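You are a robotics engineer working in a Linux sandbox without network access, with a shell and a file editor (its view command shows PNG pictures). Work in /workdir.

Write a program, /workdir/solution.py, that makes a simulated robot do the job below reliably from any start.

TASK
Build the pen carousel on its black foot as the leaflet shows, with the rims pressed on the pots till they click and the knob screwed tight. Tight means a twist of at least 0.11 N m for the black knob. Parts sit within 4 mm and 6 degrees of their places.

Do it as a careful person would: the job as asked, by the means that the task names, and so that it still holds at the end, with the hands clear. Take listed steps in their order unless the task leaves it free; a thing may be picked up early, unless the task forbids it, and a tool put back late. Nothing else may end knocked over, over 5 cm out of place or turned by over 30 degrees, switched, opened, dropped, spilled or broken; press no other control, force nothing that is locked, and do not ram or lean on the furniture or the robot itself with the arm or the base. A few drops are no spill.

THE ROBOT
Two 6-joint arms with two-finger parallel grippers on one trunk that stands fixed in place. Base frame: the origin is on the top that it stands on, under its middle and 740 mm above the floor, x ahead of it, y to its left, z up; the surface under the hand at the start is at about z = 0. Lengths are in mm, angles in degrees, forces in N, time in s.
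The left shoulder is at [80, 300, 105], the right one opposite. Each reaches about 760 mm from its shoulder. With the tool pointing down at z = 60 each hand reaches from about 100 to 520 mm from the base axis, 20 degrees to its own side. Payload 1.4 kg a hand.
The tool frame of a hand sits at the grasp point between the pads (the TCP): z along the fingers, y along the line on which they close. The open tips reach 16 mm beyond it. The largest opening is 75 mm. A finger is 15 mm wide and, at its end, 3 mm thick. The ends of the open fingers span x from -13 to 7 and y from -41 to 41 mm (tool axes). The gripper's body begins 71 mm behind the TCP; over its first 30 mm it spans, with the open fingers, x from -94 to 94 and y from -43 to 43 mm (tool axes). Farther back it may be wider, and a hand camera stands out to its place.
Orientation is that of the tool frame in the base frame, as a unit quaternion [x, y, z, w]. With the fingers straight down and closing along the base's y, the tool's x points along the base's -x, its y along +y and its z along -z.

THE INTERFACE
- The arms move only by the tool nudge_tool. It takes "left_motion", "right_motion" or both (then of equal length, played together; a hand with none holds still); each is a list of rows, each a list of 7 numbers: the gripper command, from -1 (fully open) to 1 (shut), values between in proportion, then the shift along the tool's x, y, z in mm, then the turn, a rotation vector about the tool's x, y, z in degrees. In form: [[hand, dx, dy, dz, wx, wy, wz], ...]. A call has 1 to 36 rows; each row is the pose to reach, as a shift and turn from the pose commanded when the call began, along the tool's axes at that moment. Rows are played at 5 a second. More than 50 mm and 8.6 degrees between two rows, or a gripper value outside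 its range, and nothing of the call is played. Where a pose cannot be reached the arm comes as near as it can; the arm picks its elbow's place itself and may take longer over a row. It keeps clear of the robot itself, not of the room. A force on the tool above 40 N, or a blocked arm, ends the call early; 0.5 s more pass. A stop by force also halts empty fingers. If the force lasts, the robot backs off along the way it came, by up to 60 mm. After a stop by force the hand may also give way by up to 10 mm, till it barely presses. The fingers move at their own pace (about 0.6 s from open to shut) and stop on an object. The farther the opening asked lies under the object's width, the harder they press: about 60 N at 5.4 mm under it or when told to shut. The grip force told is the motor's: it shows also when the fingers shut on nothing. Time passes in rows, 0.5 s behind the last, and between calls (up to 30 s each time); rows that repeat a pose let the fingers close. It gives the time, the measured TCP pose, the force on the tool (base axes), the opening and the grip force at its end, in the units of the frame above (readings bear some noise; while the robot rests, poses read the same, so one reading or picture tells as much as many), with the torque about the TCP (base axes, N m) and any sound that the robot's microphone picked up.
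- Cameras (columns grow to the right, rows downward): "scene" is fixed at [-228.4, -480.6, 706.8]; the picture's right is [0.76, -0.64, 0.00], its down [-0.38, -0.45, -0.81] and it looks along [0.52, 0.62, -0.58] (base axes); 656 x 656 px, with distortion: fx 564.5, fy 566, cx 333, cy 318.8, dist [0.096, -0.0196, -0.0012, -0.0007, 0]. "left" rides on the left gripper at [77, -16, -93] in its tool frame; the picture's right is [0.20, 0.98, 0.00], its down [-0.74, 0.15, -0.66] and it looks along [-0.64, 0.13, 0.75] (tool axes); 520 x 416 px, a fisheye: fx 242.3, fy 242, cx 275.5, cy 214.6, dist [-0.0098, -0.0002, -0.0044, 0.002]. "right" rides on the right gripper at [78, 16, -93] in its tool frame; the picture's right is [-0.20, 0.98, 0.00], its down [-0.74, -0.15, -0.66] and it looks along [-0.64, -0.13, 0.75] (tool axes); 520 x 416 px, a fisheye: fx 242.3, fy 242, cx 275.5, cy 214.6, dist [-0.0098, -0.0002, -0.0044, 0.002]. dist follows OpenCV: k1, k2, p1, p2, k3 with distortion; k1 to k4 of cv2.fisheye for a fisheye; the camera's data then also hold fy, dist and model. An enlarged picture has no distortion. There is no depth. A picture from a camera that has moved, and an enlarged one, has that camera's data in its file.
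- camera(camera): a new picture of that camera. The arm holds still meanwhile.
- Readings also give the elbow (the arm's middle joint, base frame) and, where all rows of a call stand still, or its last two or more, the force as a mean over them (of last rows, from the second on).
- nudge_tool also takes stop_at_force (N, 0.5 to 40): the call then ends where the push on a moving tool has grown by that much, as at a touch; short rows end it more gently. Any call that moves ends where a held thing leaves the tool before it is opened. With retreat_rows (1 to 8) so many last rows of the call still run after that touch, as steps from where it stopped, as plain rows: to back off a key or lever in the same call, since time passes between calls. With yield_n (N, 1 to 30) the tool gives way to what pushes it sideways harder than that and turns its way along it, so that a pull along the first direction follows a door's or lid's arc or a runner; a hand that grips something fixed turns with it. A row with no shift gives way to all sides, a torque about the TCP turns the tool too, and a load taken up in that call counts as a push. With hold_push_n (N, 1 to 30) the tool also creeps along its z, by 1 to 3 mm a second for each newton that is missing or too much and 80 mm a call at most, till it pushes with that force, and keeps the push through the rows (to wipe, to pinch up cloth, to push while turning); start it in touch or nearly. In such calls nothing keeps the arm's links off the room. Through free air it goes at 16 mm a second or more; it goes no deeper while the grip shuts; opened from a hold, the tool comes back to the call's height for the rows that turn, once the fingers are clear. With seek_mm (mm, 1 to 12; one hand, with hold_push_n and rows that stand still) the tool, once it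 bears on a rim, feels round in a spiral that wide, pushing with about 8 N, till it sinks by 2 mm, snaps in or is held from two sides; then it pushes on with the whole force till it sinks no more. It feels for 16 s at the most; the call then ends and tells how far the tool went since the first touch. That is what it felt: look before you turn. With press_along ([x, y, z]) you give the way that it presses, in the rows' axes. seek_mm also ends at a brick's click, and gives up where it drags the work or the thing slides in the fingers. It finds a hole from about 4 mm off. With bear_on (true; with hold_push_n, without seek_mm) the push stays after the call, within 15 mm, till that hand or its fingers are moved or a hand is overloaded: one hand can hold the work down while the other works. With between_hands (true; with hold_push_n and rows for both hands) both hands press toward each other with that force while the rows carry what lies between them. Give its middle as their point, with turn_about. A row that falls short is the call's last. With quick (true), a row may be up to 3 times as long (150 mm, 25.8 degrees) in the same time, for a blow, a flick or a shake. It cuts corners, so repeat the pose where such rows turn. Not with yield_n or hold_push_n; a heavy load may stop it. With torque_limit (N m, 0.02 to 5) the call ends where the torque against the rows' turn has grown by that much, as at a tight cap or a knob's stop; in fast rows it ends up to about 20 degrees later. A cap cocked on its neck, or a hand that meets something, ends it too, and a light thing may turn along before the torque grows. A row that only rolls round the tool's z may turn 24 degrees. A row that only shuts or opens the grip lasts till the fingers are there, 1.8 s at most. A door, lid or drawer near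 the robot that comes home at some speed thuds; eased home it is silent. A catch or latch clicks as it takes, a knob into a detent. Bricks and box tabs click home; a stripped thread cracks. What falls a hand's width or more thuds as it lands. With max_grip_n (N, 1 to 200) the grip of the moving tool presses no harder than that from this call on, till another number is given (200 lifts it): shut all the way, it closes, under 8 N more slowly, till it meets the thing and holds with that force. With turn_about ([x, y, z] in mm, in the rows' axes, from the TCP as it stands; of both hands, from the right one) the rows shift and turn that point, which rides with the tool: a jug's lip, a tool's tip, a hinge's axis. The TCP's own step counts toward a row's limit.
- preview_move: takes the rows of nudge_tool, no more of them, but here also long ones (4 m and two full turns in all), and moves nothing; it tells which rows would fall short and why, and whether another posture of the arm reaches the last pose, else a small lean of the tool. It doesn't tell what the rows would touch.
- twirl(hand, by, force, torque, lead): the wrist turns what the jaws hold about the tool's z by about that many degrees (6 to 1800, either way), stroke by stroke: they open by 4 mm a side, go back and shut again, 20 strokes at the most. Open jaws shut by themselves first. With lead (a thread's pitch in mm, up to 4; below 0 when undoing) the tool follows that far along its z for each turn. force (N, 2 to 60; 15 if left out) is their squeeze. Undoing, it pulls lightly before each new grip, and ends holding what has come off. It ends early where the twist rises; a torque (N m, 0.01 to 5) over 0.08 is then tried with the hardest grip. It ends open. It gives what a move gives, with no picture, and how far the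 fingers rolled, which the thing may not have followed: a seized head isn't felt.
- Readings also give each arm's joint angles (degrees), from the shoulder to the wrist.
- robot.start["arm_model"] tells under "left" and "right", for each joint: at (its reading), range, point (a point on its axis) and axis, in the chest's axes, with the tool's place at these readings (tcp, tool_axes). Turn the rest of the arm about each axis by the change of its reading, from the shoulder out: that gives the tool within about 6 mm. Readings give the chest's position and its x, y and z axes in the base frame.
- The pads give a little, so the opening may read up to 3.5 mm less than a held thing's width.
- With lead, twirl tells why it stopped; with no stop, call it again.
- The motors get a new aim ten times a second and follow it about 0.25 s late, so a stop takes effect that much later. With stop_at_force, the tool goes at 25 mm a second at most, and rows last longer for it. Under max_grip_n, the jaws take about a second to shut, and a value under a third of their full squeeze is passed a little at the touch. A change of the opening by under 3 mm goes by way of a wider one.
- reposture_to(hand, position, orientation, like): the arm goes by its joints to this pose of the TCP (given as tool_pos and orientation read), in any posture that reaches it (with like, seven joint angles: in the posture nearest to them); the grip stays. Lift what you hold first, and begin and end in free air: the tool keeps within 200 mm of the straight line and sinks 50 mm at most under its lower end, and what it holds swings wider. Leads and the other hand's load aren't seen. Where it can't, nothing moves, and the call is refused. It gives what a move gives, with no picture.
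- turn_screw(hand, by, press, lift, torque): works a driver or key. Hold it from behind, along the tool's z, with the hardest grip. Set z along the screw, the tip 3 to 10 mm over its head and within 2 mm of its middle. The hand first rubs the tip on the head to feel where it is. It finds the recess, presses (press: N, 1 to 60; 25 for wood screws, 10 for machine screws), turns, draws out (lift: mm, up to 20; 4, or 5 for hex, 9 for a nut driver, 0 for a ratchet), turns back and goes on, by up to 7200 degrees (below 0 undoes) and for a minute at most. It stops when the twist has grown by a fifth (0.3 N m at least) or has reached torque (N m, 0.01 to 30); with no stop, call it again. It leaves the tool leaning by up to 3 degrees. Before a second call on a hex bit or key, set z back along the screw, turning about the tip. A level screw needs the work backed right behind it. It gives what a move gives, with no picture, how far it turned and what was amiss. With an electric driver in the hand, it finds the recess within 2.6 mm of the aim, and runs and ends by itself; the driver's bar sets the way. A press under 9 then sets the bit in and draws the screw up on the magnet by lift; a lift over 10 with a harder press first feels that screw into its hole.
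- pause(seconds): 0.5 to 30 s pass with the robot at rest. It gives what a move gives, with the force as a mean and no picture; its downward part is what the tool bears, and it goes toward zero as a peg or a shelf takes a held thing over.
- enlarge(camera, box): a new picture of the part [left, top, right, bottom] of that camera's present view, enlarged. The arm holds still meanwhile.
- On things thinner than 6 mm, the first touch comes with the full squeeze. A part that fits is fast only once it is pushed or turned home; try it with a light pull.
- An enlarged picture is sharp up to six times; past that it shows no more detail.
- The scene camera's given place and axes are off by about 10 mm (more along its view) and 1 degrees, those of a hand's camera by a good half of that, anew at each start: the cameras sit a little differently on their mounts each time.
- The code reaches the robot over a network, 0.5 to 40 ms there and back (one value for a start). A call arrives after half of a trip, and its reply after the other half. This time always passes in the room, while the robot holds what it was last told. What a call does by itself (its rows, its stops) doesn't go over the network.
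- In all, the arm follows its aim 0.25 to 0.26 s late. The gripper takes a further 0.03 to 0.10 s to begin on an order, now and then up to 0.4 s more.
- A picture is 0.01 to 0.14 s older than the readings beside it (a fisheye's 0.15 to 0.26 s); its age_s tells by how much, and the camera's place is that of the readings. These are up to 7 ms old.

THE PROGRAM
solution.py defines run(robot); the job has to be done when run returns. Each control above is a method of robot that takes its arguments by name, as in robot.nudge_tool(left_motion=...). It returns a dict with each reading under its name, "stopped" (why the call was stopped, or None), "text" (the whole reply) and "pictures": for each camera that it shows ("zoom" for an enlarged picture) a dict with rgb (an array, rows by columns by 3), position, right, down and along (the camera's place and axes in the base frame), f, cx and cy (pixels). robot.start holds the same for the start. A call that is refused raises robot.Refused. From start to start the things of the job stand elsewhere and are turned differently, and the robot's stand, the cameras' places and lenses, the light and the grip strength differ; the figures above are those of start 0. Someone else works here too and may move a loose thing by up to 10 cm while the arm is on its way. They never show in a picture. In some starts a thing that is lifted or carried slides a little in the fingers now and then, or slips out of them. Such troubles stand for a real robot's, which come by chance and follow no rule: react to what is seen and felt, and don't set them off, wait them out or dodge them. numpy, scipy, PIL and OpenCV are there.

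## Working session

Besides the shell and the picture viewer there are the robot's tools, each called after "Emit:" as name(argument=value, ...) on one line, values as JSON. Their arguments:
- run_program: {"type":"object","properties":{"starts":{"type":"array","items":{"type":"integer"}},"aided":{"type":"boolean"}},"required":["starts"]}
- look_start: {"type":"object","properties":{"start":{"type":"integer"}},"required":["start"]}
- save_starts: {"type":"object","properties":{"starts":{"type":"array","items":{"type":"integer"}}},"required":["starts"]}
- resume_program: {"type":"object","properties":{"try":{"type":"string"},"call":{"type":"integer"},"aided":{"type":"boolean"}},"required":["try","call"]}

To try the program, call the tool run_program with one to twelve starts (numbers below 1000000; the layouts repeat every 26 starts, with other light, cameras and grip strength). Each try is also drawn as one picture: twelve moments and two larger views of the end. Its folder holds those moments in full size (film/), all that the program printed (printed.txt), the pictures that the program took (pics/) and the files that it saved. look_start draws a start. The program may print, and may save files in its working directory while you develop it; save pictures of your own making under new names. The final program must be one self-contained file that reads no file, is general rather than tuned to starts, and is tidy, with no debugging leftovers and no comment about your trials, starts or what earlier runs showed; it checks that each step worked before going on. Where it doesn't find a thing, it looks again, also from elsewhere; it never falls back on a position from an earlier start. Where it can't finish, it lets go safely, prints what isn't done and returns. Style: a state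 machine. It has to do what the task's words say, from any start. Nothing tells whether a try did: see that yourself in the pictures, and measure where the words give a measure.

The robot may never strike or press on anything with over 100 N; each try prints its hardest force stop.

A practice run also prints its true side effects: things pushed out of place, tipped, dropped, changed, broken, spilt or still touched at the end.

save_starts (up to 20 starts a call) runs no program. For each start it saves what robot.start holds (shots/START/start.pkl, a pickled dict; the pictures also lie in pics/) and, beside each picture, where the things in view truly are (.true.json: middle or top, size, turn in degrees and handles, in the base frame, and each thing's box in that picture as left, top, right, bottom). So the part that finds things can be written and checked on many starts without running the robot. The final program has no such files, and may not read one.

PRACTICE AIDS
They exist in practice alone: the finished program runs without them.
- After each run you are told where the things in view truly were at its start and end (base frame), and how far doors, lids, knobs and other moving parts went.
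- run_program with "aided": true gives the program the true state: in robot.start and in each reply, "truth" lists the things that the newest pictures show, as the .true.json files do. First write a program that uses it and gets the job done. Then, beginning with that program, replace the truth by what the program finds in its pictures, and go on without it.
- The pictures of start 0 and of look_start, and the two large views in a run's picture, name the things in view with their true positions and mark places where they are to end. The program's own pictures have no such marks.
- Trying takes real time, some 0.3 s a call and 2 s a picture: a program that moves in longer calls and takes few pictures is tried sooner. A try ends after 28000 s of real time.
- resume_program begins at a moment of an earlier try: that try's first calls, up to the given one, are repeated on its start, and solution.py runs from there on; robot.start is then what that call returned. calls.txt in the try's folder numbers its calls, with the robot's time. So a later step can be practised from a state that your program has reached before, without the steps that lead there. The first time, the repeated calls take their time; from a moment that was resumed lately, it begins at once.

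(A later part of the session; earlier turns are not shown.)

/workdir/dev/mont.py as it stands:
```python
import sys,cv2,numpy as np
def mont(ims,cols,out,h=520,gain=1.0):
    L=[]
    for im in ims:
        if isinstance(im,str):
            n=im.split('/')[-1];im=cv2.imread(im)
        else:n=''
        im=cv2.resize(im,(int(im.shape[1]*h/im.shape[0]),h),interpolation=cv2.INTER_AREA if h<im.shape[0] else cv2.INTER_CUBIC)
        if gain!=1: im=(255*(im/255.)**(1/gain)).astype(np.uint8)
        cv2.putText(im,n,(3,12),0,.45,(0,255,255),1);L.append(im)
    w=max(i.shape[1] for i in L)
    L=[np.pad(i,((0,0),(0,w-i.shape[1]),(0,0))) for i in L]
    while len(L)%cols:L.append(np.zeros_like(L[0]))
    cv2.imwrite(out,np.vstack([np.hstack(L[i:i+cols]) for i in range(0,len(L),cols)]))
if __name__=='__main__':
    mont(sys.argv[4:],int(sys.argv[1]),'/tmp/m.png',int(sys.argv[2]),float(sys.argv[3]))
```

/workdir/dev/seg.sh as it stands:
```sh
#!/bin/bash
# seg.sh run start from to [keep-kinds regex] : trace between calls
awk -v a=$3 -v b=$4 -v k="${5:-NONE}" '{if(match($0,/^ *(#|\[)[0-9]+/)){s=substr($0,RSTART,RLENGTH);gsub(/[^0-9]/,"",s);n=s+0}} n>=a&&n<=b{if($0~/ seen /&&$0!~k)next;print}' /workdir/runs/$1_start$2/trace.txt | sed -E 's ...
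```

```bash
cd /workdir && cat src/90_builder.py
```

```text
# ---------------------------------------------------------------------------------------------
# The job
# ---------------------------------------------------------------------------------------------

TIGHT = 0.11
THREAD = 6 * 360
State = enum.Enum("State", "START CALIBRATE SURVEY PLAN APPROACH GRIP CARRY LINE_UP INSERT PRESS TURN REGRIP "
                           "TIGHTEN RELEASE CHECK RECOVER FINISH END")


def leaflet(foot):
    """The steps of the leaflet."""
    base = Step(FOOT, None, np.zeros(3), 0, foot, done=True)
    steps, height = [], FOOT_TOP
    for kind in (RING, TURNTABLE, SLEEVE, DISH, COLLAR):
        steps.append(Step(kind, base, height * UP, POST_TOP - height))
        height += DISH_FLOOR if kind is DISH else kind.height
    pots = [Step(POT, steps[1], place + DISC_TOP * UP, SOCKET_TOP - DISC_TOP) for place in SOCKETS]
    rims = [Step(RIM, pot, (POT.height - RIM_DEPTH) * UP, RIM_DEPTH) for pot in pots]
    return steps[:2] + pots + rims + steps[2:] + [Step(KNOB, base, KNOB_SEAT * UP, POST_TOP - KNOB_SEAT)]


class Builder:
    """The state machine. Each state is a method that gives the next state; a Setback leads to RECOVER."""

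    def __init__(self, robot):
        self.robot = robot
        self.world = World(robot)
        self.scout = Scout(self.world)
        self.steps = leaflet(self.world.foot)
        self.grasp = self.arm = self.thing = self.step = None
        self.setbacks = self.retries = self.set_aside = self.screwed = 0
        self.surveyed = self.snug = False
        self.origin = None

    def run(self, state=State.START):
        while state is not State.END:
            trace("STATE", state.name, self)
            try:
                state = getattr(self, state.name.lower())()
            except (Setback, self.robot.Refused) as setback:
                print(f"Setback: {setback}")
                self.setbacks += 1
                state = State.END if state is State.FINISH else State.RECOVER if self.setbacks < 16 else State.FINISH

    # Helpers

    def gives_up(self):
        return self.setbacks >= 10 or self.set_aside >= 20

    def lacking(self, step):
        """The kind of part that has to be found before a step can be taken, if any."""
        if not self.world.foot.known:
            return FOOT
        return None if any(thing.known and not thing.built_in for thing in self.world.all(step.kind)) else step.kind

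    def over_part(self, height):
        """The hand's pose for gripping the part, raised by a height."""
        pose, azimuth = self.thing.pose, self.grasp.pick_azimuth
        if lies(pose):
            skew = wrap(heading(pose[:3, 2]) - azimuth, 180)
            azimuth += skew - np.clip(skew, -SKEW, SKEW)
        return pick_pose(self.thing.kind, pose, azimuth, self.grasp.tilt, height)

    def over_seat(self, height, turn=0.0):
        """The hand's pose that holds the part at a height over its seat, and the part's bottom in tool axes."""
        held, kind = inverse(self.arm.pose) @ self.thing.pose, self.thing.kind
        if self.grasp.new_tilt is None:
            (x, y, z), bottom = held[:3, 2:].T
            rotation = hand_rotation(self.grasp.place_azimuth + turn, math.asin(-x) / RAD, math.atan2(-y, -z) / RAD)
        else:
            rotation = hand_rotation(self.grasp.place_azimuth, self.grasp.new_tilt)
            middle = transform(held, kind.middle)
            bottom = middle + rotation[2] * ((transform(held, kind.skin) - middle) @ rotation[2]).min()
        return make_pose(self.seat() + height * UP - rotation @ bottom, rotation), bottom

    def seat(self):
        return self.step.target(self.world.layout())

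    def off_seat(self):
        return self.thing.position - self.seat()

    def turned(self):
        return wrap(heading(self.arm.pose[:3, 0]) - self.grasp.place_azimuth)

    def look_closely(self, slid=0.0):
        """Measures the part in a close-up of the hand's camera, allowing for more sliding if it isn't found."""
        view = self.arm.camera.close_up(self.thing.corners(), 15)
        for amount in (slid, 2.5) if slid else (0,):
            if amount:
                self.thing.may_have_slid(amount)
            if self.world.track(view, self.thing):
                return True
        return False

    def lower(self, height, speed):
        """Lowers the part to a height over its seat, easing it on where it catches."""
        arm = self.arm
        pose, bottom = self.over_seat(height)
        for attempt in range(4):
            if attempt > 1:
                arm.wiggle()
            played = arm.straight(pose, speed, free=False)
            arm.check_grip()
            miss = arm.miss(pose, bottom)
            trace("down", attempt, height, miss, arm.force)
            if not played or miss[2] > (-4 if attempt else -2.5) or norm(miss[:2]) > 4:
                break
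        if not played or norm(miss) > 5.5:
            raise Setback(f"the {self.thing.kind.name} meets something on its way down")

    def has_gone_in(self, height):
        """Whether the part is seen at a height over its seat. A second camera is asked before it says no."""
        world, thing = self.world, self.thing
        for camera in (self.arm.camera, world.scene, world.other(self.arm).camera):
            if camera is self.arm.camera:
                self.look_closely(slid=0.7)
                world.track_all(camera.wide(), but=thing)
            elif world.exposure(camera, thing) > 0.3:
                thing.may_have_slid()
                world.track(camera.close_up(thing.corners(), 15), thing)
            off = self.off_seat() - height * UP
            trace("off", off, lean(thing.pose))
            trace("truth", world, [thing])
            if norm(off[:2]) < 4 and off[2] < 5 and lean(thing.pose) < 10:
                return True
        return False

    def take_hold(self, squeeze):
        arm, thing, kind = self.arm, self.thing, self.thing.kind
        arm.shut(squeeze)
        if not arm.grips(kind):
            thing.lose()
            raise Setback(f"the fingers have missed the {kind.name}")
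        held = inverse(arm.pose) @ thing.pose
        axis = held[:3, 2]
        gripped = held[:3, 3] + axis * ((PAD - held[:3, 3]) @ axis)
        squared = Rotation.from_rotvec(np.cross(axis, unit(axis * [1, 0, 1]))).as_matrix()
        thing.put(make_pose(gripped * [1, 0, 1], squared) @ shifted(held, -gripped), [0.5, 0.5, 0.5, 1, 1, 0], arm)

    def look_at_load(self, slid):
        """Measures how the part sits in the fingers, and where its support is, with all the cameras that can."""
        world, thing, support = self.world, self.thing, self.step.support
        self.arm.check_grip()
        found = [self.look_closely(slid)]
        results = [world.track_all(self.arm.camera.wide(), but=thing)]
        for camera in (world.scene, world.other(self.arm).camera) if support or not any(found) else ():
            if world.exposure(camera, thing) > 0.3:
                results.append(world.track_all(camera.close_up(np.vstack([thing.corners(), (support or thing).corners()]))))
                found.append(results[-1][thing])
        trace("truth", world, [thing, support or thing])
        if not any(found):
            raise Setback(f"the {thing.kind.name} isn't seen in the fingers")
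        if support:
            self.check_foot(results)

    def may_have_swung(self, distance, angle):
        """Allows for the foot having slid and the turntable having turned."""
        self.world.foot.loosen([distance, distance, 0, 0, 0, 0])
        if self.world.turntable.built_in:
            self.world.turntable.loosen([0.1, 0.1, 0, 0.2, 0.2, angle])

    def check_foot(self, results):
        """Finds the foot again if none of these pictures has shown any part of the carousel in its place."""
        world = self.world
        built = [thing for thing in world.things if thing.built_in]
        if any(result[thing] for result in results for thing in built) or any(world.inspect(thing) for thing in built):
            return
        self.may_have_swung(35, 15)
        view = world.scene.close_up(world.foot.position + box_corners((-160, 160), (-160, 160), (0, POST_TOP)))
        if any(world.track(view, thing) for thing in (world.turntable, world.foot) if thing.built_in):
            world.track_all(view)
        raise Setback("the foot is no longer where it was")

    def check_loose_parts(self, *views):
        """Forgets the loose parts that are no longer where they were."""
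        results = [self.world.track_all(view) for view in views]
        for thing in results[0]:
            answers = [result[thing] for result in results]
            if not thing.built_in and False in answers and True not in answers and self.world.inspect(thing) is False:
                thing.lose()
                raise Setback(f"the {thing.kind.name} is no longer where it was")
        self.check_foot(results)

    # States

    def start(self):
        for arm in self.world.arms:
            arm.synchronise()
            arm.asked_opening = FULL_OPENING
            start = pose_stance(arm, arm.pose)
            raised = start + [0, -30, max(0, 160 - start[2]), 0, 10, 0]
            stances = [start, raised, np.r_[raised[:2], HOME[2:]], HOME]
            poses = [pose for a, b in zip(stances, stances[1:]) for pose in stance_line(arm, a, b)]
            arm.glide([pose for pose in poses if arm.solve(pose) is not None], 38)
        return State.CALIBRATE

    def calibrate(self):
        """Has each hand's camera find its fingers, if need be against another background."""
        for arm in self.world.arms:
            turns = iter([(-12, 0), (0, 15), (-12, -10)])
            while not self.world.find_fingers(arm):
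                bearing, tilt = next(turns, (None, None))
                if bearing is None:
                    print(f"The {arm.name} camera doesn't find its fingers.")
                    return State.FINISH
                arm.straight(stance_pose(arm, HOME + [bearing * arm.side, 40, 0, 0, tilt, 0]), 38)
        return State.SURVEY

    def survey(self):
        self.scout.survey()
        self.surveyed = True
        return State.PLAN

    def plan(self):
        world, self.arm = self.world, None
        current = next((step for step in self.steps if not step.done), None)
        if current is None or self.gives_up():
            return State.FINISH
        if self.scout.missing():
            self.scout.search(needed=self.lacking(current))
        if self.lacking(current):
            raise Setback(f"the {self.lacking(current).name} isn't found")
        world.foot.built_in = True
        self.grasp = grasp = next_grasp(world, self.steps, may_clear=self.set_aside < 10)
        if grasp.cost == math.inf:
            for thing in world.all(current.kind):
                if thing.known and not thing.built_in:
                    self.scout.dismiss(thing)
            raise Setback(f"no hand can bring the {current.kind.name} to its place")
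        self.arm, self.thing, self.step, self.retries = grasp.arm, grasp.thing, grasp.step, 0
        trace("PLAN", grasp.thing.kind.name, grasp.thing.position[:2], "->", self.seat(), grasp.arm.name, grasp.tilt, grasp.pick_azimuth, grasp.place_azimuth, grasp.slide, grasp.new_tilt, round(grasp.pick_cost, 1), round(grasp.cost, 1))
        world.other(self.arm).go_home()
        return State.APPROACH

    def approach(self):
        world, arm, thing = self.world, self.arm, self.thing
        arm.asked_opening = min(thing.kind.opening, FULL_OPENING)
        planner = Planner(world, arm, arm.asked_opening, world.layout())
        lookouts = [stance_pose(arm, pose_stance(arm, self.over_part(0)) * [1, 1, 0, 1, 1, 1] + [0, -back, 125, 0, 0, 0])
                    for back in (0, 30, 60)]
        arm.travel(next((pose for pose in lookouts if planner.check(pose)[0] > 10), self.over_part(32)))
        self.check_loose_parts(arm.camera.wide(), world.scene.close_up(np.vstack([t.corners() for t in world.known()])))
        arm.travel(self.over_part(32))
        if not (world.track_all(arm.camera.wide())[thing] or world.inspect(thing)):
            thing.lose()
            raise Setback(f"the {thing.kind.name} is no longer where it was")
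        if world.turned_over(thing):
            raise Setback(f"the {thing.kind.name} is the other way up")
        arm.settle(self.over_part(32), within=2.5, height_within=4, tries=2)
        return State.GRIP

    def grip(self):
        world, arm, thing, kind = self.world, self.arm, self.thing, self.thing.kind
        arm.straight(self.over_part(0), 8, free=False)
        if not (self.look_closely() or world.inspect(thing)):
            thing.lose()
            raise Setback(f"the {kind.name} isn't between the fingers")
        if arm.settle(self.over_part(0), within=1.2, tries=3) > 3:
            raise Setback(f"the fingers don't get round the {kind.name}")
        trace("pad", transform(inverse(thing.pose) @ arm.pose, PAD))
        self.origin = thing.middle * [1, 1, 0]
        lifted = self.over_part(32)
        self.take_hold(kind.squeeze)
        arm.straight(lifted, 12, free=False)
        arm.check_grip()
        return State.CARRY

    def carry(self):
        self.look_closely(slid=1)
        trace("truth", self.world, [self.thing])
        self.arm.check_grip()
        self.arm.travel(self.over_seat(self.step.depth + HOVER)[0])
        return State.LINE_UP

    def line_up(self):
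        arm, height = self.arm, self.step.depth + 7
        within = 1.1 if self.thing.kind is POT else 0.7
        for attempt in range(4):
            self.look_at_load(0.3 if attempt else 1.0)
            miss = norm(arm.miss(*self.over_seat(height))[:2])
            if not self.step.support or (miss < within + 0.2 * (attempt + 1) and lean(self.thing.pose) < 2):
                return State.INSERT
            left = arm.settle(*self.over_seat(height), within, height_within=3)
            if attempt and miss < 2 and left < within + 0.2 * attempt:
                return State.INSERT
        raise Setback(f"the {self.thing.kind.name} doesn't come to rest over its place")

    def insert(self):
        thing, step = self.thing, self.step
        self.world.heard = ""
        last = {RIM: 2.0, KNOB: step.depth - 3}.get(thing.kind, self.grasp.slide + 1) if step.support else 1.0
        for height in [step.depth - 18] * int(step.depth - 18 > last + 8) + [last]:
            entering = height > step.depth - 30
            self.lower(height, 4 if entering else 7)
            if entering and step.support and not self.has_gone_in(height):
                raise Setback(f"the {thing.kind.name} hasn't gone in")
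        return {RIM: State.PRESS, KNOB: State.TURN}.get(thing.kind, State.RELEASE) if step.support else State.RELEASE

    def press(self):
        arm, joints = self.arm, self.arm.joints
        pose, bottom = self.over_seat(0)
        for force in (1.5, 3, 4.5, 6, 8, 10, 12):
            if "snap" in self.world.heard or norm(arm.miss(pose, bottom)) > 10:
                break
            arm.push(joints, -force * UP, bottom)
            trace("press", force, arm.miss(pose, bottom), arm.force)
        arm.relax()
        if "snap" not in self.world.heard:
            raise Setback("the rim hasn't clicked")
        return State.RELEASE

    def turn(self):
        """One stroke of running the knob down, with a light grip that cannot drag the foot about."""
        height = self.off_seat()[2] - (1.0 if self.screwed else 2.0)
        poses = [self.over_seat(height, turn)[0] for turn in np.linspace(self.turned(), -self.grasp.sweep, 25)]
        self.screwed += self.turned() + self.grasp.sweep
        ran_free = self.arm.glide(poses, 38, free=False, torque_limit=0.08)
        self.snug = (not ran_free and height < 1.5) or self.screwed > 1.15 * THREAD
        trace("turned", self.screwed, ran_free, self.off_seat(), self.arm.torque)
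        return State.REGRIP

    def regrip(self):
        world, arm, knob = self.world, self.arm, self.thing
        azimuths = self.grasp.place_azimuth + np.linspace(self.turned(), self.grasp.sweep, 25)
        knob.put(make_pose(self.step.seat + self.off_seat()[2] * UP), [0.4, 0.4, 1, 1, 1, 0], world.foot)
        arm.set_opening(KNOB.width + 12)
        if self.screwed > 1.8 * THREAD:
            raise Setback("the knob doesn't come tight")
        arm.glide([pick_pose(KNOB, knob.pose, azimuth, self.grasp.tilt) for azimuth in azimuths], 38)
        world.track_all(arm.camera.wide(), but=knob)
        arm.settle(pick_pose(KNOB, knob.pose, azimuths[-1], self.grasp.tilt), within=1.2, tries=2)
        self.take_hold(40 if self.snug else 6)
        self.look_closely(slid=0.3)
        trace("truth", world, [knob, world.foot])
        return State.TIGHTEN if self.snug else State.TURN

    def tighten(self):
        """Turns on in small steps, reading the twist from how far the soft wrist stays behind."""
        arm, start, axis = self.arm, self.arm.pose, self.thing.position
        self.screwed += 2 * self.grasp.sweep
        twists = []
        for turn in np.arange(2, 2 * self.grasp.sweep, 2):
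            pose = make_pose(axis, rot_z(-turn)) @ shifted(start, -axis)
            arm.glide([pose], 20, free=False)
            twists.append(-pose_twist(pose @ inverse(arm.pose))[5] * arm.TWIST_PER_DEGREE)
            trace("step", turn, round(twists[-1], 2), arm.torque, arm.force)
            if np.sum(np.greater(twists, 2.7 * TIGHT)) >= 2 or np.sum(np.greater(twists, 1.7 * TIGHT)) >= 12:
                arm.relax()
                self.look_closely(slid=0.3)
                if self.off_seat()[2] > 2.5:
                    raise Setback("the knob is stuck over its seat")
                return State.RELEASE
        self.snug = twists[-1] > TIGHT / 2 or self.screwed > 1.15 * THREAD
        return State.REGRIP

    def release(self):
        arm, thing, step = self.arm, self.thing, self.step
        pose = thing.pose
        arm.set_opening(thing.kind.width + 12)
        turns = thing.kind is TURNTABLE
        if step.support:
            yaw = heading((inverse(step.support.pose) @ pose)[:3, 0])
            thing.put(make_pose(step.seat, rot_z(yaw)), [0.5, 0.5, 1, 0.7, 0.7, 4 * turns], step.support)
        else:
            thing.lay(transform(pose, thing.kind.middle), pose[:3, :3], 8 if lies(pose) else 3)
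        top = max(step.depth + 12, thing.kind.height - thing.kind.grip_height + 24)
        arm.rise(max(self.seat()[2] + top - pose[2, 3], 28 + thing.kind.radius * lies(pose)), 16)
        return State.CHECK

    def check(self):
        world, thing, step = self.world, self.thing, self.step
        if step.support:
            self.may_have_swung(0.4, 2)
        if not (world.track_all(self.arm.camera.wide())[thing] or world.inspect(thing)):
            self.arm.go_home()
            if not (world.track_all(self.arm.camera.wide())[thing] or world.inspect(thing)):
                thing.lose()
                raise Setback(f"the {thing.kind.name} isn't in its place")
        trace("truth", world, [thing, world.foot])
        step.thing, step.done, thing.built_in = thing, True, step.support is not None
        self.set_aside += not thing.built_in
        self.setbacks *= not thing.built_in
        return State.PLAN

    def recover(self):
        """Tries again with what is in the fingers; after two tries it is put back, to be gripped anew."""
        arm, thing = self.arm, self.thing
        if arm is None:
            return State.PLAN if self.surveyed else State.SURVEY
        over_seat = thing.known and norm(self.off_seat()[:2]) < 25
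        if over_seat and thing.kind is KNOB and self.screwed and not thing.built_in and not self.gives_up():
            return State.REGRIP
        if thing.held and arm.grips(thing.kind) and self.retries < 5 and not self.screwed:
            self.retries += 1
            if over_seat:
                arm.rise(max(self.step.depth + HOVER - self.off_seat()[2], 5))
            if self.retries > 2 or self.gives_up():
                self.world.failed_grasps.append(self.grasp)
                self.step, self.grasp.place_azimuth = Step(thing.kind, None, self.origin, 0), self.grasp.pick_azimuth
                self.grasp.new_tilt = self.grasp.new_tilt and self.grasp.tilt
            return State.CARRY
        if thing.held:
            thing.lose()
        elif thing.known:
            self.world.failed_grasps.append(self.grasp)
        self.arm, self.screwed = None, 0
        arm.set_opening(max(arm.opening + 10, arm.asked_opening))
        arm.rise(max(125 - arm.pose[2, 3], 30))
        return State.PLAN

    def finish(self):
        for arm in self.world.arms:
            try:
                arm.go_home()
            except Setback:
                arm.rise(60)
        if self.world.foot.built_in:
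            self.may_have_swung(3, 10)
            self.world.track_all(self.world.scene.close_up(self.world.foot.corners(), 40))
        for step in self.steps:
            if not step.done:
                print(f"Not done: the {step.kind.name} isn't fitted.")
            elif self.world.inspect(step.thing) is False:
                print(f"Not sure: the {step.kind.name} isn't seen in its place any more.")
        trace("truth", self.world)
        return State.END


def run(robot):
    Builder(robot).run()
```

```bash
cd /workdir && cat dev/tr.sh dev/ov.py dev/x7.py && dev/tr.sh 024 33 "flip|found|dropped|TEST|PLAN|Setback" 160 | tail -70
```

```text
#!/bin/bash
# tr.sh run start [regex] [width] : condensed trace
grep -E "${3:-PLAN |Setback|!!|found|dropped|forecast|Error|Not |^real}" /workdir/runs/$1_start$2/trace.txt | sed 's/  */ /g; s/\[ /[/g' | cut -c1-${4:-150}
"""ov.py run cols height n[:kind]... overlays fitted outlines"""
import sys,glob,pickle,cv2,numpy as np
sys.path.insert(0,'/workdir/dev')
from mont import mont
run=sys.argv[1];D=pickle.load(open(f'/workdir/runs/{run}/log.pkl','rb'));ims=[]
for a in sys.argv[4:]:
    n,*kind=a.split(':');n=int(n)
    im=cv2.imdecode(D['pics'][n],1);im=(255*np.clip(im/np.percentile(im,97),0,1)**.6).astype(np.uint8);S=3;im=cv2.resize(im,None,fx=S,fy=S,interpolation=cv2.INTER_CUBIC);box=None
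    for r in D['recs']:
        if r['n']==n and (not kind or r['kind'].startswith(kind[0])):
            for px,c in zip(r['px'],((255,128,0),(0,255,0) if r['found'] else (0,0,255))):
                if px is r['px'][0] and r['found']:continue
                for p in px:cv2.circle(im,tuple(np.round(((p+.5)*S-.5)*16).astype(int)),24,c,-1,cv2.LINE_AA,4)
            if kind and len(r['px'][-1]):box=r['px'][-1]*S
    if box is not None:
        m=(box.min(0)+box.max(0))/2;h=np.ptp(box,axis=0).max()/2*1.15+15;x0,y0=np.maximum(m-h,0).astype(int);im=im[y0:int(m[1]+h),x0:int(m[0]+h)].copy()
    cv2.putText(im,a,(3,im.shape[0]//18),0,im.shape[0]/600,(0,255,255),max(1,im.shape[0]//400));ims.append(im)
mont(ims,int(sys.argv[2]),'/tmp/m.png',int(sys.argv[3]))
class Dropper(Builder):
    def __init__(s,robot):
        super().__init__(robot);s.rng=np.random.default_rng(int(abs(np.sum(robot.start['left_tool_pos']))*10)+1)
        s.todo=[[POT,SLEEVE,COLLAR,KNOB,RIM,DISH][i] for i in s.rng.permutation(6)][:5];s.dropping=False;s.tries=0
    def plan(s):
        w=s.world;s.tries+=1
        if s.tries<6 and s.scout.missing():s.scout.search(needed=s.tries<3)
        if not w.foot.known:return State.END if s.tries>3 else State.PLAN
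        w.foot.built_in=True;now=GraspPlanner(w,w.layout());g=None;s.dropping=False
        for t,p in now.layout.items():
            if lean(p)>45 and s.tries<6 and g is None:
                g=now.tumble(t)
                if g.cost==math.inf:print('TEST no tumble',t.kind.name);g=None
        if g is None:
            print('TEST result tries',s.tries,'missing',[t.kind.name for t in s.scout.missing()],'fallen',[t.kind.name for t,p in now.layout.items() if lean(p)>45],'true',[(TNAME[x['name']],x['tilt']) for x in ALL.values() if x['tilt']>10])
            s.tries=s.setbacks=0
            while g is None:
                if not s.todo:return State.END
                k=s.todo.pop();ts=[t for t in w.standing() if t.kind is k]
                now.TILTS=(-25,) if k in(RIM,DISH,KNOB,COLLAR,SLEEVE) and s.rng.random()<.8 else GraspPlanner.TILTS
                g=now.set_aside(ts[s.rng.integers(len(ts))],lambda p:0) if ts else None
            s.dropping=True
        s.grasp=g;s.arm,s.thing,s.step,s.retries=g.arm,g.thing,g.step,0
        trace("PLAN","DROP" if s.dropping else "TUMBLE",g.thing.kind.name,g.thing.middle,round(lean(g.thing.pose)),"->",s.seat(),g.arm.name,g.tilt,g.pick_azimuth,g.place_azimuth,g.new_tilt,round(g.cost,1))
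        w.other(s.arm).go_home();return State.APPROACH
    def carry(s):
        if not s.dropping:return super().carry()
        a=s.arm;s.dropping=False;flat=s.grasp.tilt==-25 or s.thing.kind in(SLEEVE,COLLAR,KNOB)
        P=Planner(s.world,a,a.opening,s.world.layout(),load=a.load);goal=s.over_seat(s.rng.uniform(70,130))[0];az=s.grasp.place_azimuth
        for nt,h in itertools.product((80,70,60,50),(60,100,130)) if flat else ():
            s.grasp.new_tilt=nt;s.grasp.place_azimuth=heading(s.seat()-a.base)+180
            if P.check(s.over_seat(h)[0])[0]>5:goal=s.over_seat(h)[0];break
        s.grasp.new_tilt,s.grasp.place_azimuth=None,az;a.travel(goal)
        a.asked_opening=min(75,s.thing.kind.width+12);a.send([a.command+[0,0,0,0,d,0] for d in(2,4,4)]);a.send([a.command]*3);a.shut(15)
        s.world.scene.wide();a.camera.wide();print('TEST dropped',s.thing.kind.name,[(TNAME[x['name']],x['centre'],x['tilt']) for x in ALL.values() if x['tilt']>10])
        raise Setback('let fall')
ALL={}
def run(robot):
    note=robot.note
    def note2(r):
        note(r)
        for n in {x['name'] for x in r.get('truth') or [] if x['name'] in TNAME and r.get('pictures')}:
            ALL[n]=max((x for x in r['truth'] if x['name']==n),key=lambda x:x['tilt'])
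    robot.note=note2
    Dropper(robot).run()
#41 t=60 STATE PLAN
TEST result tries 1 missing [] fallen [] true []
 #41 t=60 PLAN DROP sleeve [403.54 181.99 30.95] 0 -> [204.19 222.59 0. ] left -25 270 210 None 6.4
Setback: the left arm has no free way
#61 t=92 STATE PLAN
TEST result tries 1 missing [] fallen [] true []
 #61 t=92 PLAN DROP rim [144.57 -92.99 5.94] 0 -> [427.1 196.88 0. ] left 15 105 180 None 0.8
Setback: the foot is no longer where it was
#69 t=106 STATE PLAN
TEST result tries 1 missing [] fallen [] true []
 #69 t=106 PLAN DROP pot [161.62 96.53 42.6 ] 0 -> [401.93 221.89 0. ] left 30 60 165 None 0.7
Setback: the knob is no longer where it was
#75 t=113 STATE PLAN
 #79 t=113 found knob [163.29 -24.53 15.15] 82 64
 #80 t=113 flip knob left 1 89 50
 #80 t=113 flip knob left -1 91 48
 #81 t=113 flip knob right 1 89 None
 #81 t=113 flip knob right -1 91 None
 #83 t=113 dropped knob [163.17 -24.41 15.02]
 #96 t=113 found knob [311.07 -92.06 15.48] 91 47
 #97 t=113 flip knob left 1 89 31
 #97 t=113 flip knob left -1 91 31
 #98 t=113 flip knob right 1 89 12
 #98 t=113 flip knob right -1 91 16
 #100 t=113 dropped knob [310.47 -92.1 15. ]
 #113 t=194 found knob [164.48 -20.52 12.18] 1 82
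 #115 t=194 flip knob left 1 0 82
 #115 t=194 flip knob left -1 180 24
 #116 t=194 flip knob right 1 0 None
 #116 t=194 flip knob right -1 180 None
TEST result tries 1 missing [] fallen [] true []
 #118 t=194 PLAN DROP knob [164.87 -20.32 12.99] 0 -> [401.62 221.68 0. ] left -25 45 105 None 13.7
 #126 t=222 flip knob left 1 0 91
 #126 t=222 flip knob left -1 180 36
TEST dropped knob [('knob', [479.0, 230.0, 13.0], 180)]
Setback: let fall
#141 t=257 STATE PLAN
 #144 t=257 found knob [479.73 229.92 14.76] 85 75
 #145 t=257 flip knob right 1 90 43
 #145 t=257 flip knob right -1 90 36
 #146 t=257 flip knob left 1 90 30
 #146 t=257 flip knob left -1 90 22
 #148 t=257 dropped knob [479.76 230.93 15.2 ]
 #160 t=257 found knob [719.76 91.5 13.48] 179 50
 #161 t=257 flip knob right 1 180 13
 #161 t=257 flip knob right -1 0 22
 #162 t=257 flip knob left 1 180 44
 #162 t=257 flip knob left -1 0 26
 #163 t=257 flip knob scene 1 180 31
 #163 t=257 flip knob scene -1 0 41
 #166 t=257 dropped knob [718.26 92.14 13. ]
 #169 t=257 found knob [483.02 235.95 11.51] 177 62
 #170 t=257 flip knob right 1 180 60
 #170 t=257 flip knob right -1 0 48
 #171 t=257 flip knob left 1 180 76
 #171 t=257 flip knob left -1 0 36
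 #172 t=257 flip knob scene 1 180 82
 #172 t=257 flip knob scene -1 0 57
 #174 t=257 PLAN TUMBLE knob [481.36 232.69 13.02] 180 -> [226.77 -103.49 0. ] left -33 60 150 47.0 16.3
 #180 t=338 flip knob left 1 180 89
 #180 t=338 flip knob left -1 0 100
Setback: the knob is the other way up
#182 t=343 STATE PLAN
TEST result tries 2 missing [] fallen [] true [('knob', 180)]
 #182 t=343 PLAN DROP collar [454.93 264.03 13.04] 0 -> [151.64 -3.45 0. ] left 30 135 105 None 0.7
TEST dropped collar [('knob', [479.0, 230.0, 13.0], 180)]
Setback: let fall
#202 t=380 STATE PLAN
 #204 t=380 found collar [153.86 0.14 12.36] 2 74
TEST result tries 1 missing [] fallen [] true [('knob', 180)]
```

```bash
cd /workdir && python3 dev/build.py - && cat dev/build.py && cat dev/trace*.py 2>/dev/null | head -150; ls dev
```

```text
2515 lines
"""build.py [extra dev scripts...] -> solution.py ; with no args builds the clean final file"""
import glob,sys,re
src=''.join(open(f).read() for f in sorted(glob.glob('/workdir/src/*.py')))
if len(sys.argv)>1:
    out=src+''.join('\n'+open(f).read() for f in sys.argv[1:] if f!='-')+'\n'+open('/workdir/dev/trace.py').read()
else:
    out=''.join(l for l in src.splitlines(True) if not l.lstrip().startswith('trace(') and '#DEV' not in l).rstrip('\n')+'\n'
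compile(out,'solution.py','exec')
open('/workdir/solution.py','w').write(out);print(len(out.splitlines()),'lines')
import pickle,time,os,sys
np.set_printoptions(precision=2,suppress=True,linewidth=220)
TR=dict(n=0,pics={},recs=[],truth={},quiet=False,t=0)
def trace(what,*a):
    if what=='track':
        w,view,thing,frame,seen,m,found=a
        if seen>0:
            print(f"      [{getattr(view,'n',0)}] {view.camera.name}{'' if view.lens.dist is not None else '+'} {thing.kind.name} seen {seen:.2f}",'none' if m is None else f"sup {m.support:.2f} col {m.colour:.2f} sur {m.surprise:.1f} tw {np.round(m.twist,1)}",'' if found else 'MISS')
            try:
                hid=w.screen(view.camera,thing);cp=view.camera.frame().pose;out=[]
                for P in([frame.pose]+([frame.pose@twist_pose(m.twist)] if m else [])):
                    o=thing.kind.outline(inverse(P)[:3,3],max(4*norm(P[:3,3])/view.lens.focal[0],.5));o=o.only(~hid(transform(cp@P,o.points))&view.lens.shows(transform(P,o.points)));out.append(view.lens.project(transform(P,o.points)).astype(np.float32))
                TR['recs'].append(dict(n=getattr(view,'n',0),cam=view.camera.name,kind=thing.kind.name,px=out,found=found,pose=P,prior=frame.pose,spread=w.belief.spread(frame),campose=cp,cast=view.camera.cast,outline=(o.points.astype(np.float32),o.tangents.astype(np.float32),o.outward.astype(np.float32),o.curve),held=isinstance(thing.carrier,Arm),sup=m and m.support))
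            except Exception as e:print('trace err',e)
    elif what=='fingers':print('   fingers',a[0].name,a[1] and (round(a[1].support,2),a[1].twist))
    elif what=='reply':
        arm,r=a;TR['t']=r.get('t',0)
        ex=[l for l in r['text'].split('\n') if not l.startswith(('left_','right_','chest','t:')) and 'joints allow' not in l]
        if ex or r['stopped']:print('   !! call',TR['n'],r['stopped'],ex)
    elif what=='truth':vs_truth(*a)
    elif what=='STATE':
        print(f"#{TR['n']} t={TR['t']:.0f} STATE",a[0]);b=a[1]
        if a[0] in('PLAN','TIGHTEN','PRESS','RECOVER'):
            w=b.world;ti=lambda t:t and w.things.index(t);g=b.grasp
            save_world(w,dict(state=a[0],b={k:v for k,v in vars(b).items() if isinstance(v,(int,float,bool,np.ndarray,np.bool_))},steps=[(ti(x.thing),x.done) for x in b.steps],wit=[(t.seen_closely,t.seen_from) for t in w.things],last=[t.last_seen for t in w.things],
              grasp=g and {**vars(g),'thing':ti(g.thing),'arm':w.arms.index(g.arm),'step':([i for i,x in enumerate(b.steps) if x is g.step] or [g.step.seat])[0]}))
    elif what=='settle':print('     settle',a[0],a[1],a[2])
    else:print(f"  #{TR['n']} t={TR['t']:.0f}",what,*a)
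class Spy:
    def __init__(s,r):
        s.r=r;s.start=r.start;s.Refused=r.Refused;s.log=[('start',{},s.slim(r.start))];s.note(r.start)
    def slim(s,r):return {**r,'pictures':{k:{a:b for a,b in v.items() if a!='rgb'} for k,v in r.get('pictures',{}).items()}}
    def note(s,r):
        if r.get('truth') and r.get('pictures'):TR['truth']=r['truth']
    def __getattr__(s,k):
        f=getattr(s.r,k)
        def g(**kw):
            TR['n']+=1
            try:r=f(**kw)
            except s.Refused as e:print('   !! refused',k,e);s.log.append((k,kw,str(e)));raise
            for v in r.get('pictures',{}).values():TR['pics'][TR['n']]=cv2.imencode('.jpg',v['rgb'][...,::-1],[cv2.IMWRITE_JPEG_QUALITY,97,cv2.IMWRITE_JPEG_SAMPLING_FACTOR,cv2.IMWRITE_JPEG_SAMPLING_FACTOR_444])[1]
            s.log.append((k,kw,s.slim(r)));s.note(r);return r
        return g
_vi=View.__init__
def _vi2(self,*a):_vi(self,*a);self.n=TR['n']
View.__init__=_vi2
TNAME={'blue bearing ring':'blue ring','wooden turntable':'turntable','long silver sleeve':'sleeve','red clip dish':'dish','brass collar':'collar','small pen pot':'pot','black knob':'knob','black pot rim':'rim','carousel foot':'foot'}
def vs_truth(w,things=None):
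    for t in things or w.known():
        c=transform(t.pose,UP*t.kind.height/2);T=[x for x in TR['truth'] if TNAME.get(x['name'])==t.kind.name]
        if T:
            x=min(T,key=lambda x:norm(x['centre']-c));print('      truth',t.kind.name,*map(int,x['centre']),'tilt',x['tilt'],'yaw',int(x['yaw']),'z',*map(int,x['foot_top_z']),'err',*np.round(c-x['centre'],1),'lean',round(lean(t.pose),1),{k:v for k,v in x.items() if k not in('name','centre','size','yaw','tilt','foot_top_z','box')} or '')
def save_world(w,extra=None):
    idx=lambda c:None if c is None else ('a',w.arms.index(c)) if c in w.arms else ('t',w.things.index(c))
    cams=[w.scene]+[a.camera for a in w.arms]
    pickle.dump(dict(mean=w.belief.mean,cov=w.belief.cov,posts=w.posts,sides=w.sides,extra=extra,
        arms=[{k:v for k,v in vars(a).items() if isinstance(v,(np.ndarray,float,int,bool))} for a in w.arms],
        cams=[(c.mount,c.cast) for c in cams],things=[(t.offset,idx(t.carrier),t.built_in) for t in w.things]),open(f"ck{TR['n']}.pkl",'wb'))
def load_world(robot,path,w=None):
    D=pickle.load(open(path,'rb'));TR['n']=int(path.split('ck')[-1][:-4]);w=w or World(robot);w.belief.mean,w.belief.cov,w.posts=D['mean'],D['cov'],D['posts'];w.sides=D.get('sides',np.array([-425.,520]))
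    for a,d in zip(w.arms,D['arms']):vars(a).update(d)
    for c,d in zip([w.scene]+[a.camera for a in w.arms],D['cams']):c.mount,c.cast=d
    for t,(o,c,b) in zip(w.things,D['things']):t.offset,t.built_in=o,b;t.carrier=c and (w.arms if c[0]=='a' else w.things)[c[1]]
    w.draw_fence();return w,D['extra']
def resume(robot,path):
    n0=TR['n'];b=Builder(robot);n0=TR['n']-n0;w,e=load_world(robot,'/workdir/runs/'+path,b.world);TR['n']+=n0
    for x,(t,d) in zip(b.steps,e['steps']):x.thing,x.done=(None if t is None else w.things[t]),d
    for t,wi,l in zip(w.things,e['wit'],e['last']):t.seen_closely,t.seen_from=wi if isinstance(wi,tuple) else (t.known,[UP,-UP]);t.last_seen=make_pose(l) if l is not None and l.ndim==1 else l
    g=e['grasp'];b.surveyed=True;vars(b).update(e.get('b',{}))
    if g:
        th=w.things[g['thing']];b.grasp=g=Grasp(**{**g,'thing':th,'arm':w.arms[g['arm']],'step':b.steps[g['step']] if isinstance(g['step'],int) else Step(th.kind,None,g['step'],0)});b.arm,b.thing,b.step=g.arm,g.thing,g.step
    return b,State[e['state']]
if 'run' in globals():
    _run=run
    def run(robot):
        spy=Spy(robot);t0=time.time();real=sys.stdout;sys.stdout=open('trace.txt','w',buffering=1)
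        try:_run(spy)
        except Exception:
            import traceback;traceback.print_exc(file=sys.stdout)
        finally:
            pickle.dump(dict(log=spy.log,recs=TR['recs'],pics=TR['pics']),open('log.pkl','wb'));print('real',round(time.time()-t0),'cpu',round(time.process_time()),'calls',TR['n'],'t',TR['t'])
            sys.stdout.close();sys.stdout=real;print(''.join(open('trace.txt').readlines()[-3:])[-400:])
balls.py
bias.py
body.py
body2.py
build.py
cam.py
det.py
dt.sh
ed.py
errfit.py
fall0.py
fingerfit.py
fric.py
geo1.py
kin.py
lib.py
loc32.pkl
loc6.pkl
mont.py
ov.py
plan0.py
rows0.py
sb.sh
seg.sh
shape.py
steps.py
tr.sh
trace.py
tumble0.py
vis0.py
why.py
x4.py
x5.py
x6.py
x7.py
```

```bash
cd /workdir && python3 dev/ov.py 024_start33 4 330 180 126 171 172 73 74 115 63 && dev/seg.sh 024 33 69 75 "" 150 | head -60
```

```text
Traceback (most recent call last):
  File "/workdir/dev/ov.py", line 8, in <module>
    im=cv2.imdecode(D['pics'][n],1);im=(255*np.clip(im/np.percentile(im,97),0,1)**.6).astype(np.uint8);S=3;im=cv2.resize(im,None,fx=S,fy=S,interpolation=cv2.INTER_CUBIC);box=None
                    ~~~~~~~~~^^^
KeyError: 74
```

View /tmp/m.png

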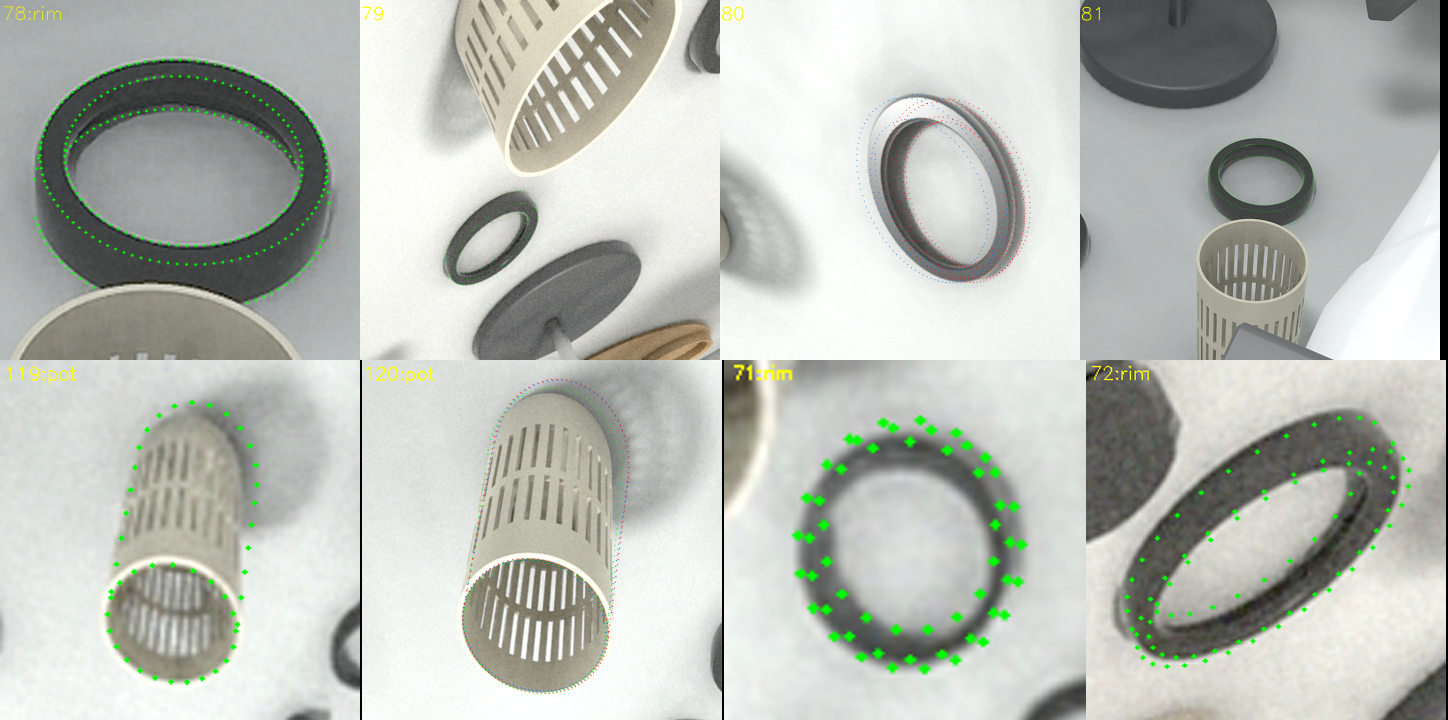

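```bash
cd /workdir && cat dev/seg.sh; awk '/#61 t=92 STATE PLAN/,/#79 t/' runs/024_start33/trace.txt | sed 's/  */ /g' | cut -c1-130 | head -90
```

```text
#!/bin/bash
# seg.sh run start from to [keep-kinds regex] : trace between calls
awk -v a=$3 -v b=$4 -v k="${5:-NONE}" '{if(match($0,/^ *(#|\[)[0-9]+/)){s=substr($0,RSTART,RLENGTH);gsub(/[^0-9]/,"",s);n=s+0}} n>=a&&n<=b{if($0~/ seen /&&$0!~k)next;print}' /workdir/runs/$1_start$2/trace.txt | sed -E 's/  */ /g; s/\[ /[/g; s/ t=[0-9]+//; s/([0-9]\.[0-9]{2})[0-9]+/\1/g' | cut -c1-${6:-150}
#61 t=92 STATE PLAN
TEST result tries 1 missing [] fallen [] true []
 #61 t=92 PLAN DROP rim [144.57 -92.99 5.94] 0 -> [427.1 196.88 0. ] left 15 105 180 None 0.8
#61 t=92 STATE APPROACH
 #61 t=92 travel left [-77.86 371.99 125. 2.86 15. -0. ] [9, 31, 10]
 [65] left pot seen 1.00 sup 0.75 col 1.57 sur 2.9 tw [-0.4 -1.6 0.7 -0.8 0.3 0.2] 
 [65] left pot seen 1.00 sup 0.62 col 0.79 sur 0.9 tw [ 0.6 0. -0.4 0.2 0.1 -0. ] 
 [65] left rim seen 0.31 sup 0.65 col 1.47 sur 0.4 tw [-0.3 0.1 -0.2 -0.1 0. -0. ] 
 [65] left rim seen 0.79 sup 0.71 col 1.45 sur 1.4 tw [ 0.6 0.4 -0.6 0.1 -0.2 0. ] 
 [65] left rim seen 1.00 sup 0.70 col 0.98 sur 5.3 tw [ 0.2 1.4 -0.8 0. -0.3 -0.2] 
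 [65] left knob seen 1.00 sup 0.58 col 1.00 sur 0.9 tw [-0.2 0.5 -0. -0. -0.1 -0. ] 
 [66] scene+ collar seen 1.00 sup 0.95 col 1.56 sur 0.2 tw [-0. 0.1 0. 0.1 -0.1 -0. ] 
 [66] scene+ rim seen 0.36 sup 0.72 col 1.60 sur 0.3 tw [-0.1 0.1 -0.1 0. 0. -0. ] 
 [66] scene+ sleeve seen 0.73 sup 1.00 col 1.60 sur 1.8 tw [-0.2 0.2 0.2 -0.3 0.1 -0. ] 
Setback: the foot is no longer where it was
#67 t=102 STATE RECOVER
#69 t=106 STATE PLAN
TEST result tries 1 missing [] fallen [] true []
 #69 t=106 PLAN DROP pot [161.62 96.53 42.6 ] 0 -> [401.93 221.89 0. ] left 30 60 165 None 0.7
#69 t=106 STATE APPROACH
 #69 t=106 travel left [-63.44 227.33 125. -56.56 30. -0. ] [26]
 [71] left blue ring seen 0.42 sup 0.91 col 1.00 sur 0.1 tw [ 0.9 0. 0.1 -0. -0.1 -0. ] 
 [71] left pot seen 1.00 sup 0.77 col 1.19 sur 0.4 tw [ 0. -0.1 -0.3 -0.1 -0.1 -0.1] 
 [71] left pot seen 1.00 sup 0.76 col 0.89 sur 0.5 tw [ 0.1 -0.1 -0.1 -0.1 -0.1 0. ] 
 [71] left rim seen 1.00 sup 0.62 col 1.54 sur 0.2 tw [ 0. 0.1 -0.1 -0.1 -0. 0. ] 
 [71] left rim seen 1.00 sup 0.77 col 1.60 sur 0.2 tw [ 0.2 0.2 -0.1 0.1 0. 0. ] 
 [71] left rim seen 0.95 sup 0.76 col 0.83 sur 0.3 tw [-0.1 0.2 -0.2 -0. -0. -0. ] 
 [71] left knob seen 0.78 sup 0.76 col 0.36 sur 0.2 tw [ 0. 0.1 -0.1 -0. 0. -0. ] MISS
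 [72] scene+ turntable seen 0.36 sup 0.87 col 1.58 sur 0.8 tw [ 0. -0.1 0. 0. -0.2 -0. ] 
 [72] scene+ foot seen 0.59 sup 0.66 col 1.60 sur 0.4 tw [-0. -0.4 -0.2 -0.1 -0. -0. ] 
 [72] scene+ collar seen 1.00 sup 0.91 col 1.55 sur 0.1 tw [-0. 0.1 0. -0. -0. -0. ] 
 [72] scene+ pot seen 1.00 sup 0.70 col 1.46 sur 0.2 tw [-0.1 -0.1 0. -0.1 0. 0. ] 
 [72] scene+ rim seen 0.36 sup 0.72 col 1.60 sur 0.2 tw [-0.1 0. -0.1 0.1 0. -0. ] 
 [72] scene+ sleeve seen 1.00 sup 0.84 col 1.60 sur 1.9 tw [ 0.3 0.1 -0. 0.1 -0.3 -0. ] 
 [73] left+ knob seen 0.78 sup 0.88 col 0.38 sur 1.4 tw [ 0.5 -0.2 -0.2 -0.1 -0. 0. ] MISS
 [73] left+ knob seen 0.78 sup 0.88 col 0.38 sur 0.2 tw [ 0.5 -0.2 -0.2 -0.1 -0. 0. ] MISS
Setback: the knob is no longer where it was
#73 t=109 STATE RECOVER
#75 t=113 STATE PLAN
 [77] right+ pot seen 1.00 sup 0.79 col 0.94 sur 3.6 tw [ 4.5 -1.7 0.5 -0.1 -0.2 -0.4] 
 [78] left+ rim seen 1.00 sup 0.80 col 0.79 sur 0.9 tw [ 0.9 -0.6 0.6 0. -0.1 0. ] 
 #79 t=113 found knob [163.29 -24.53 15.15] 82 64
```

```bash
cd /workdir && python3 dev/ov.py 024_start33 4 330 180 126 171 172 73 115 145 146
```

```text
(no output)
```

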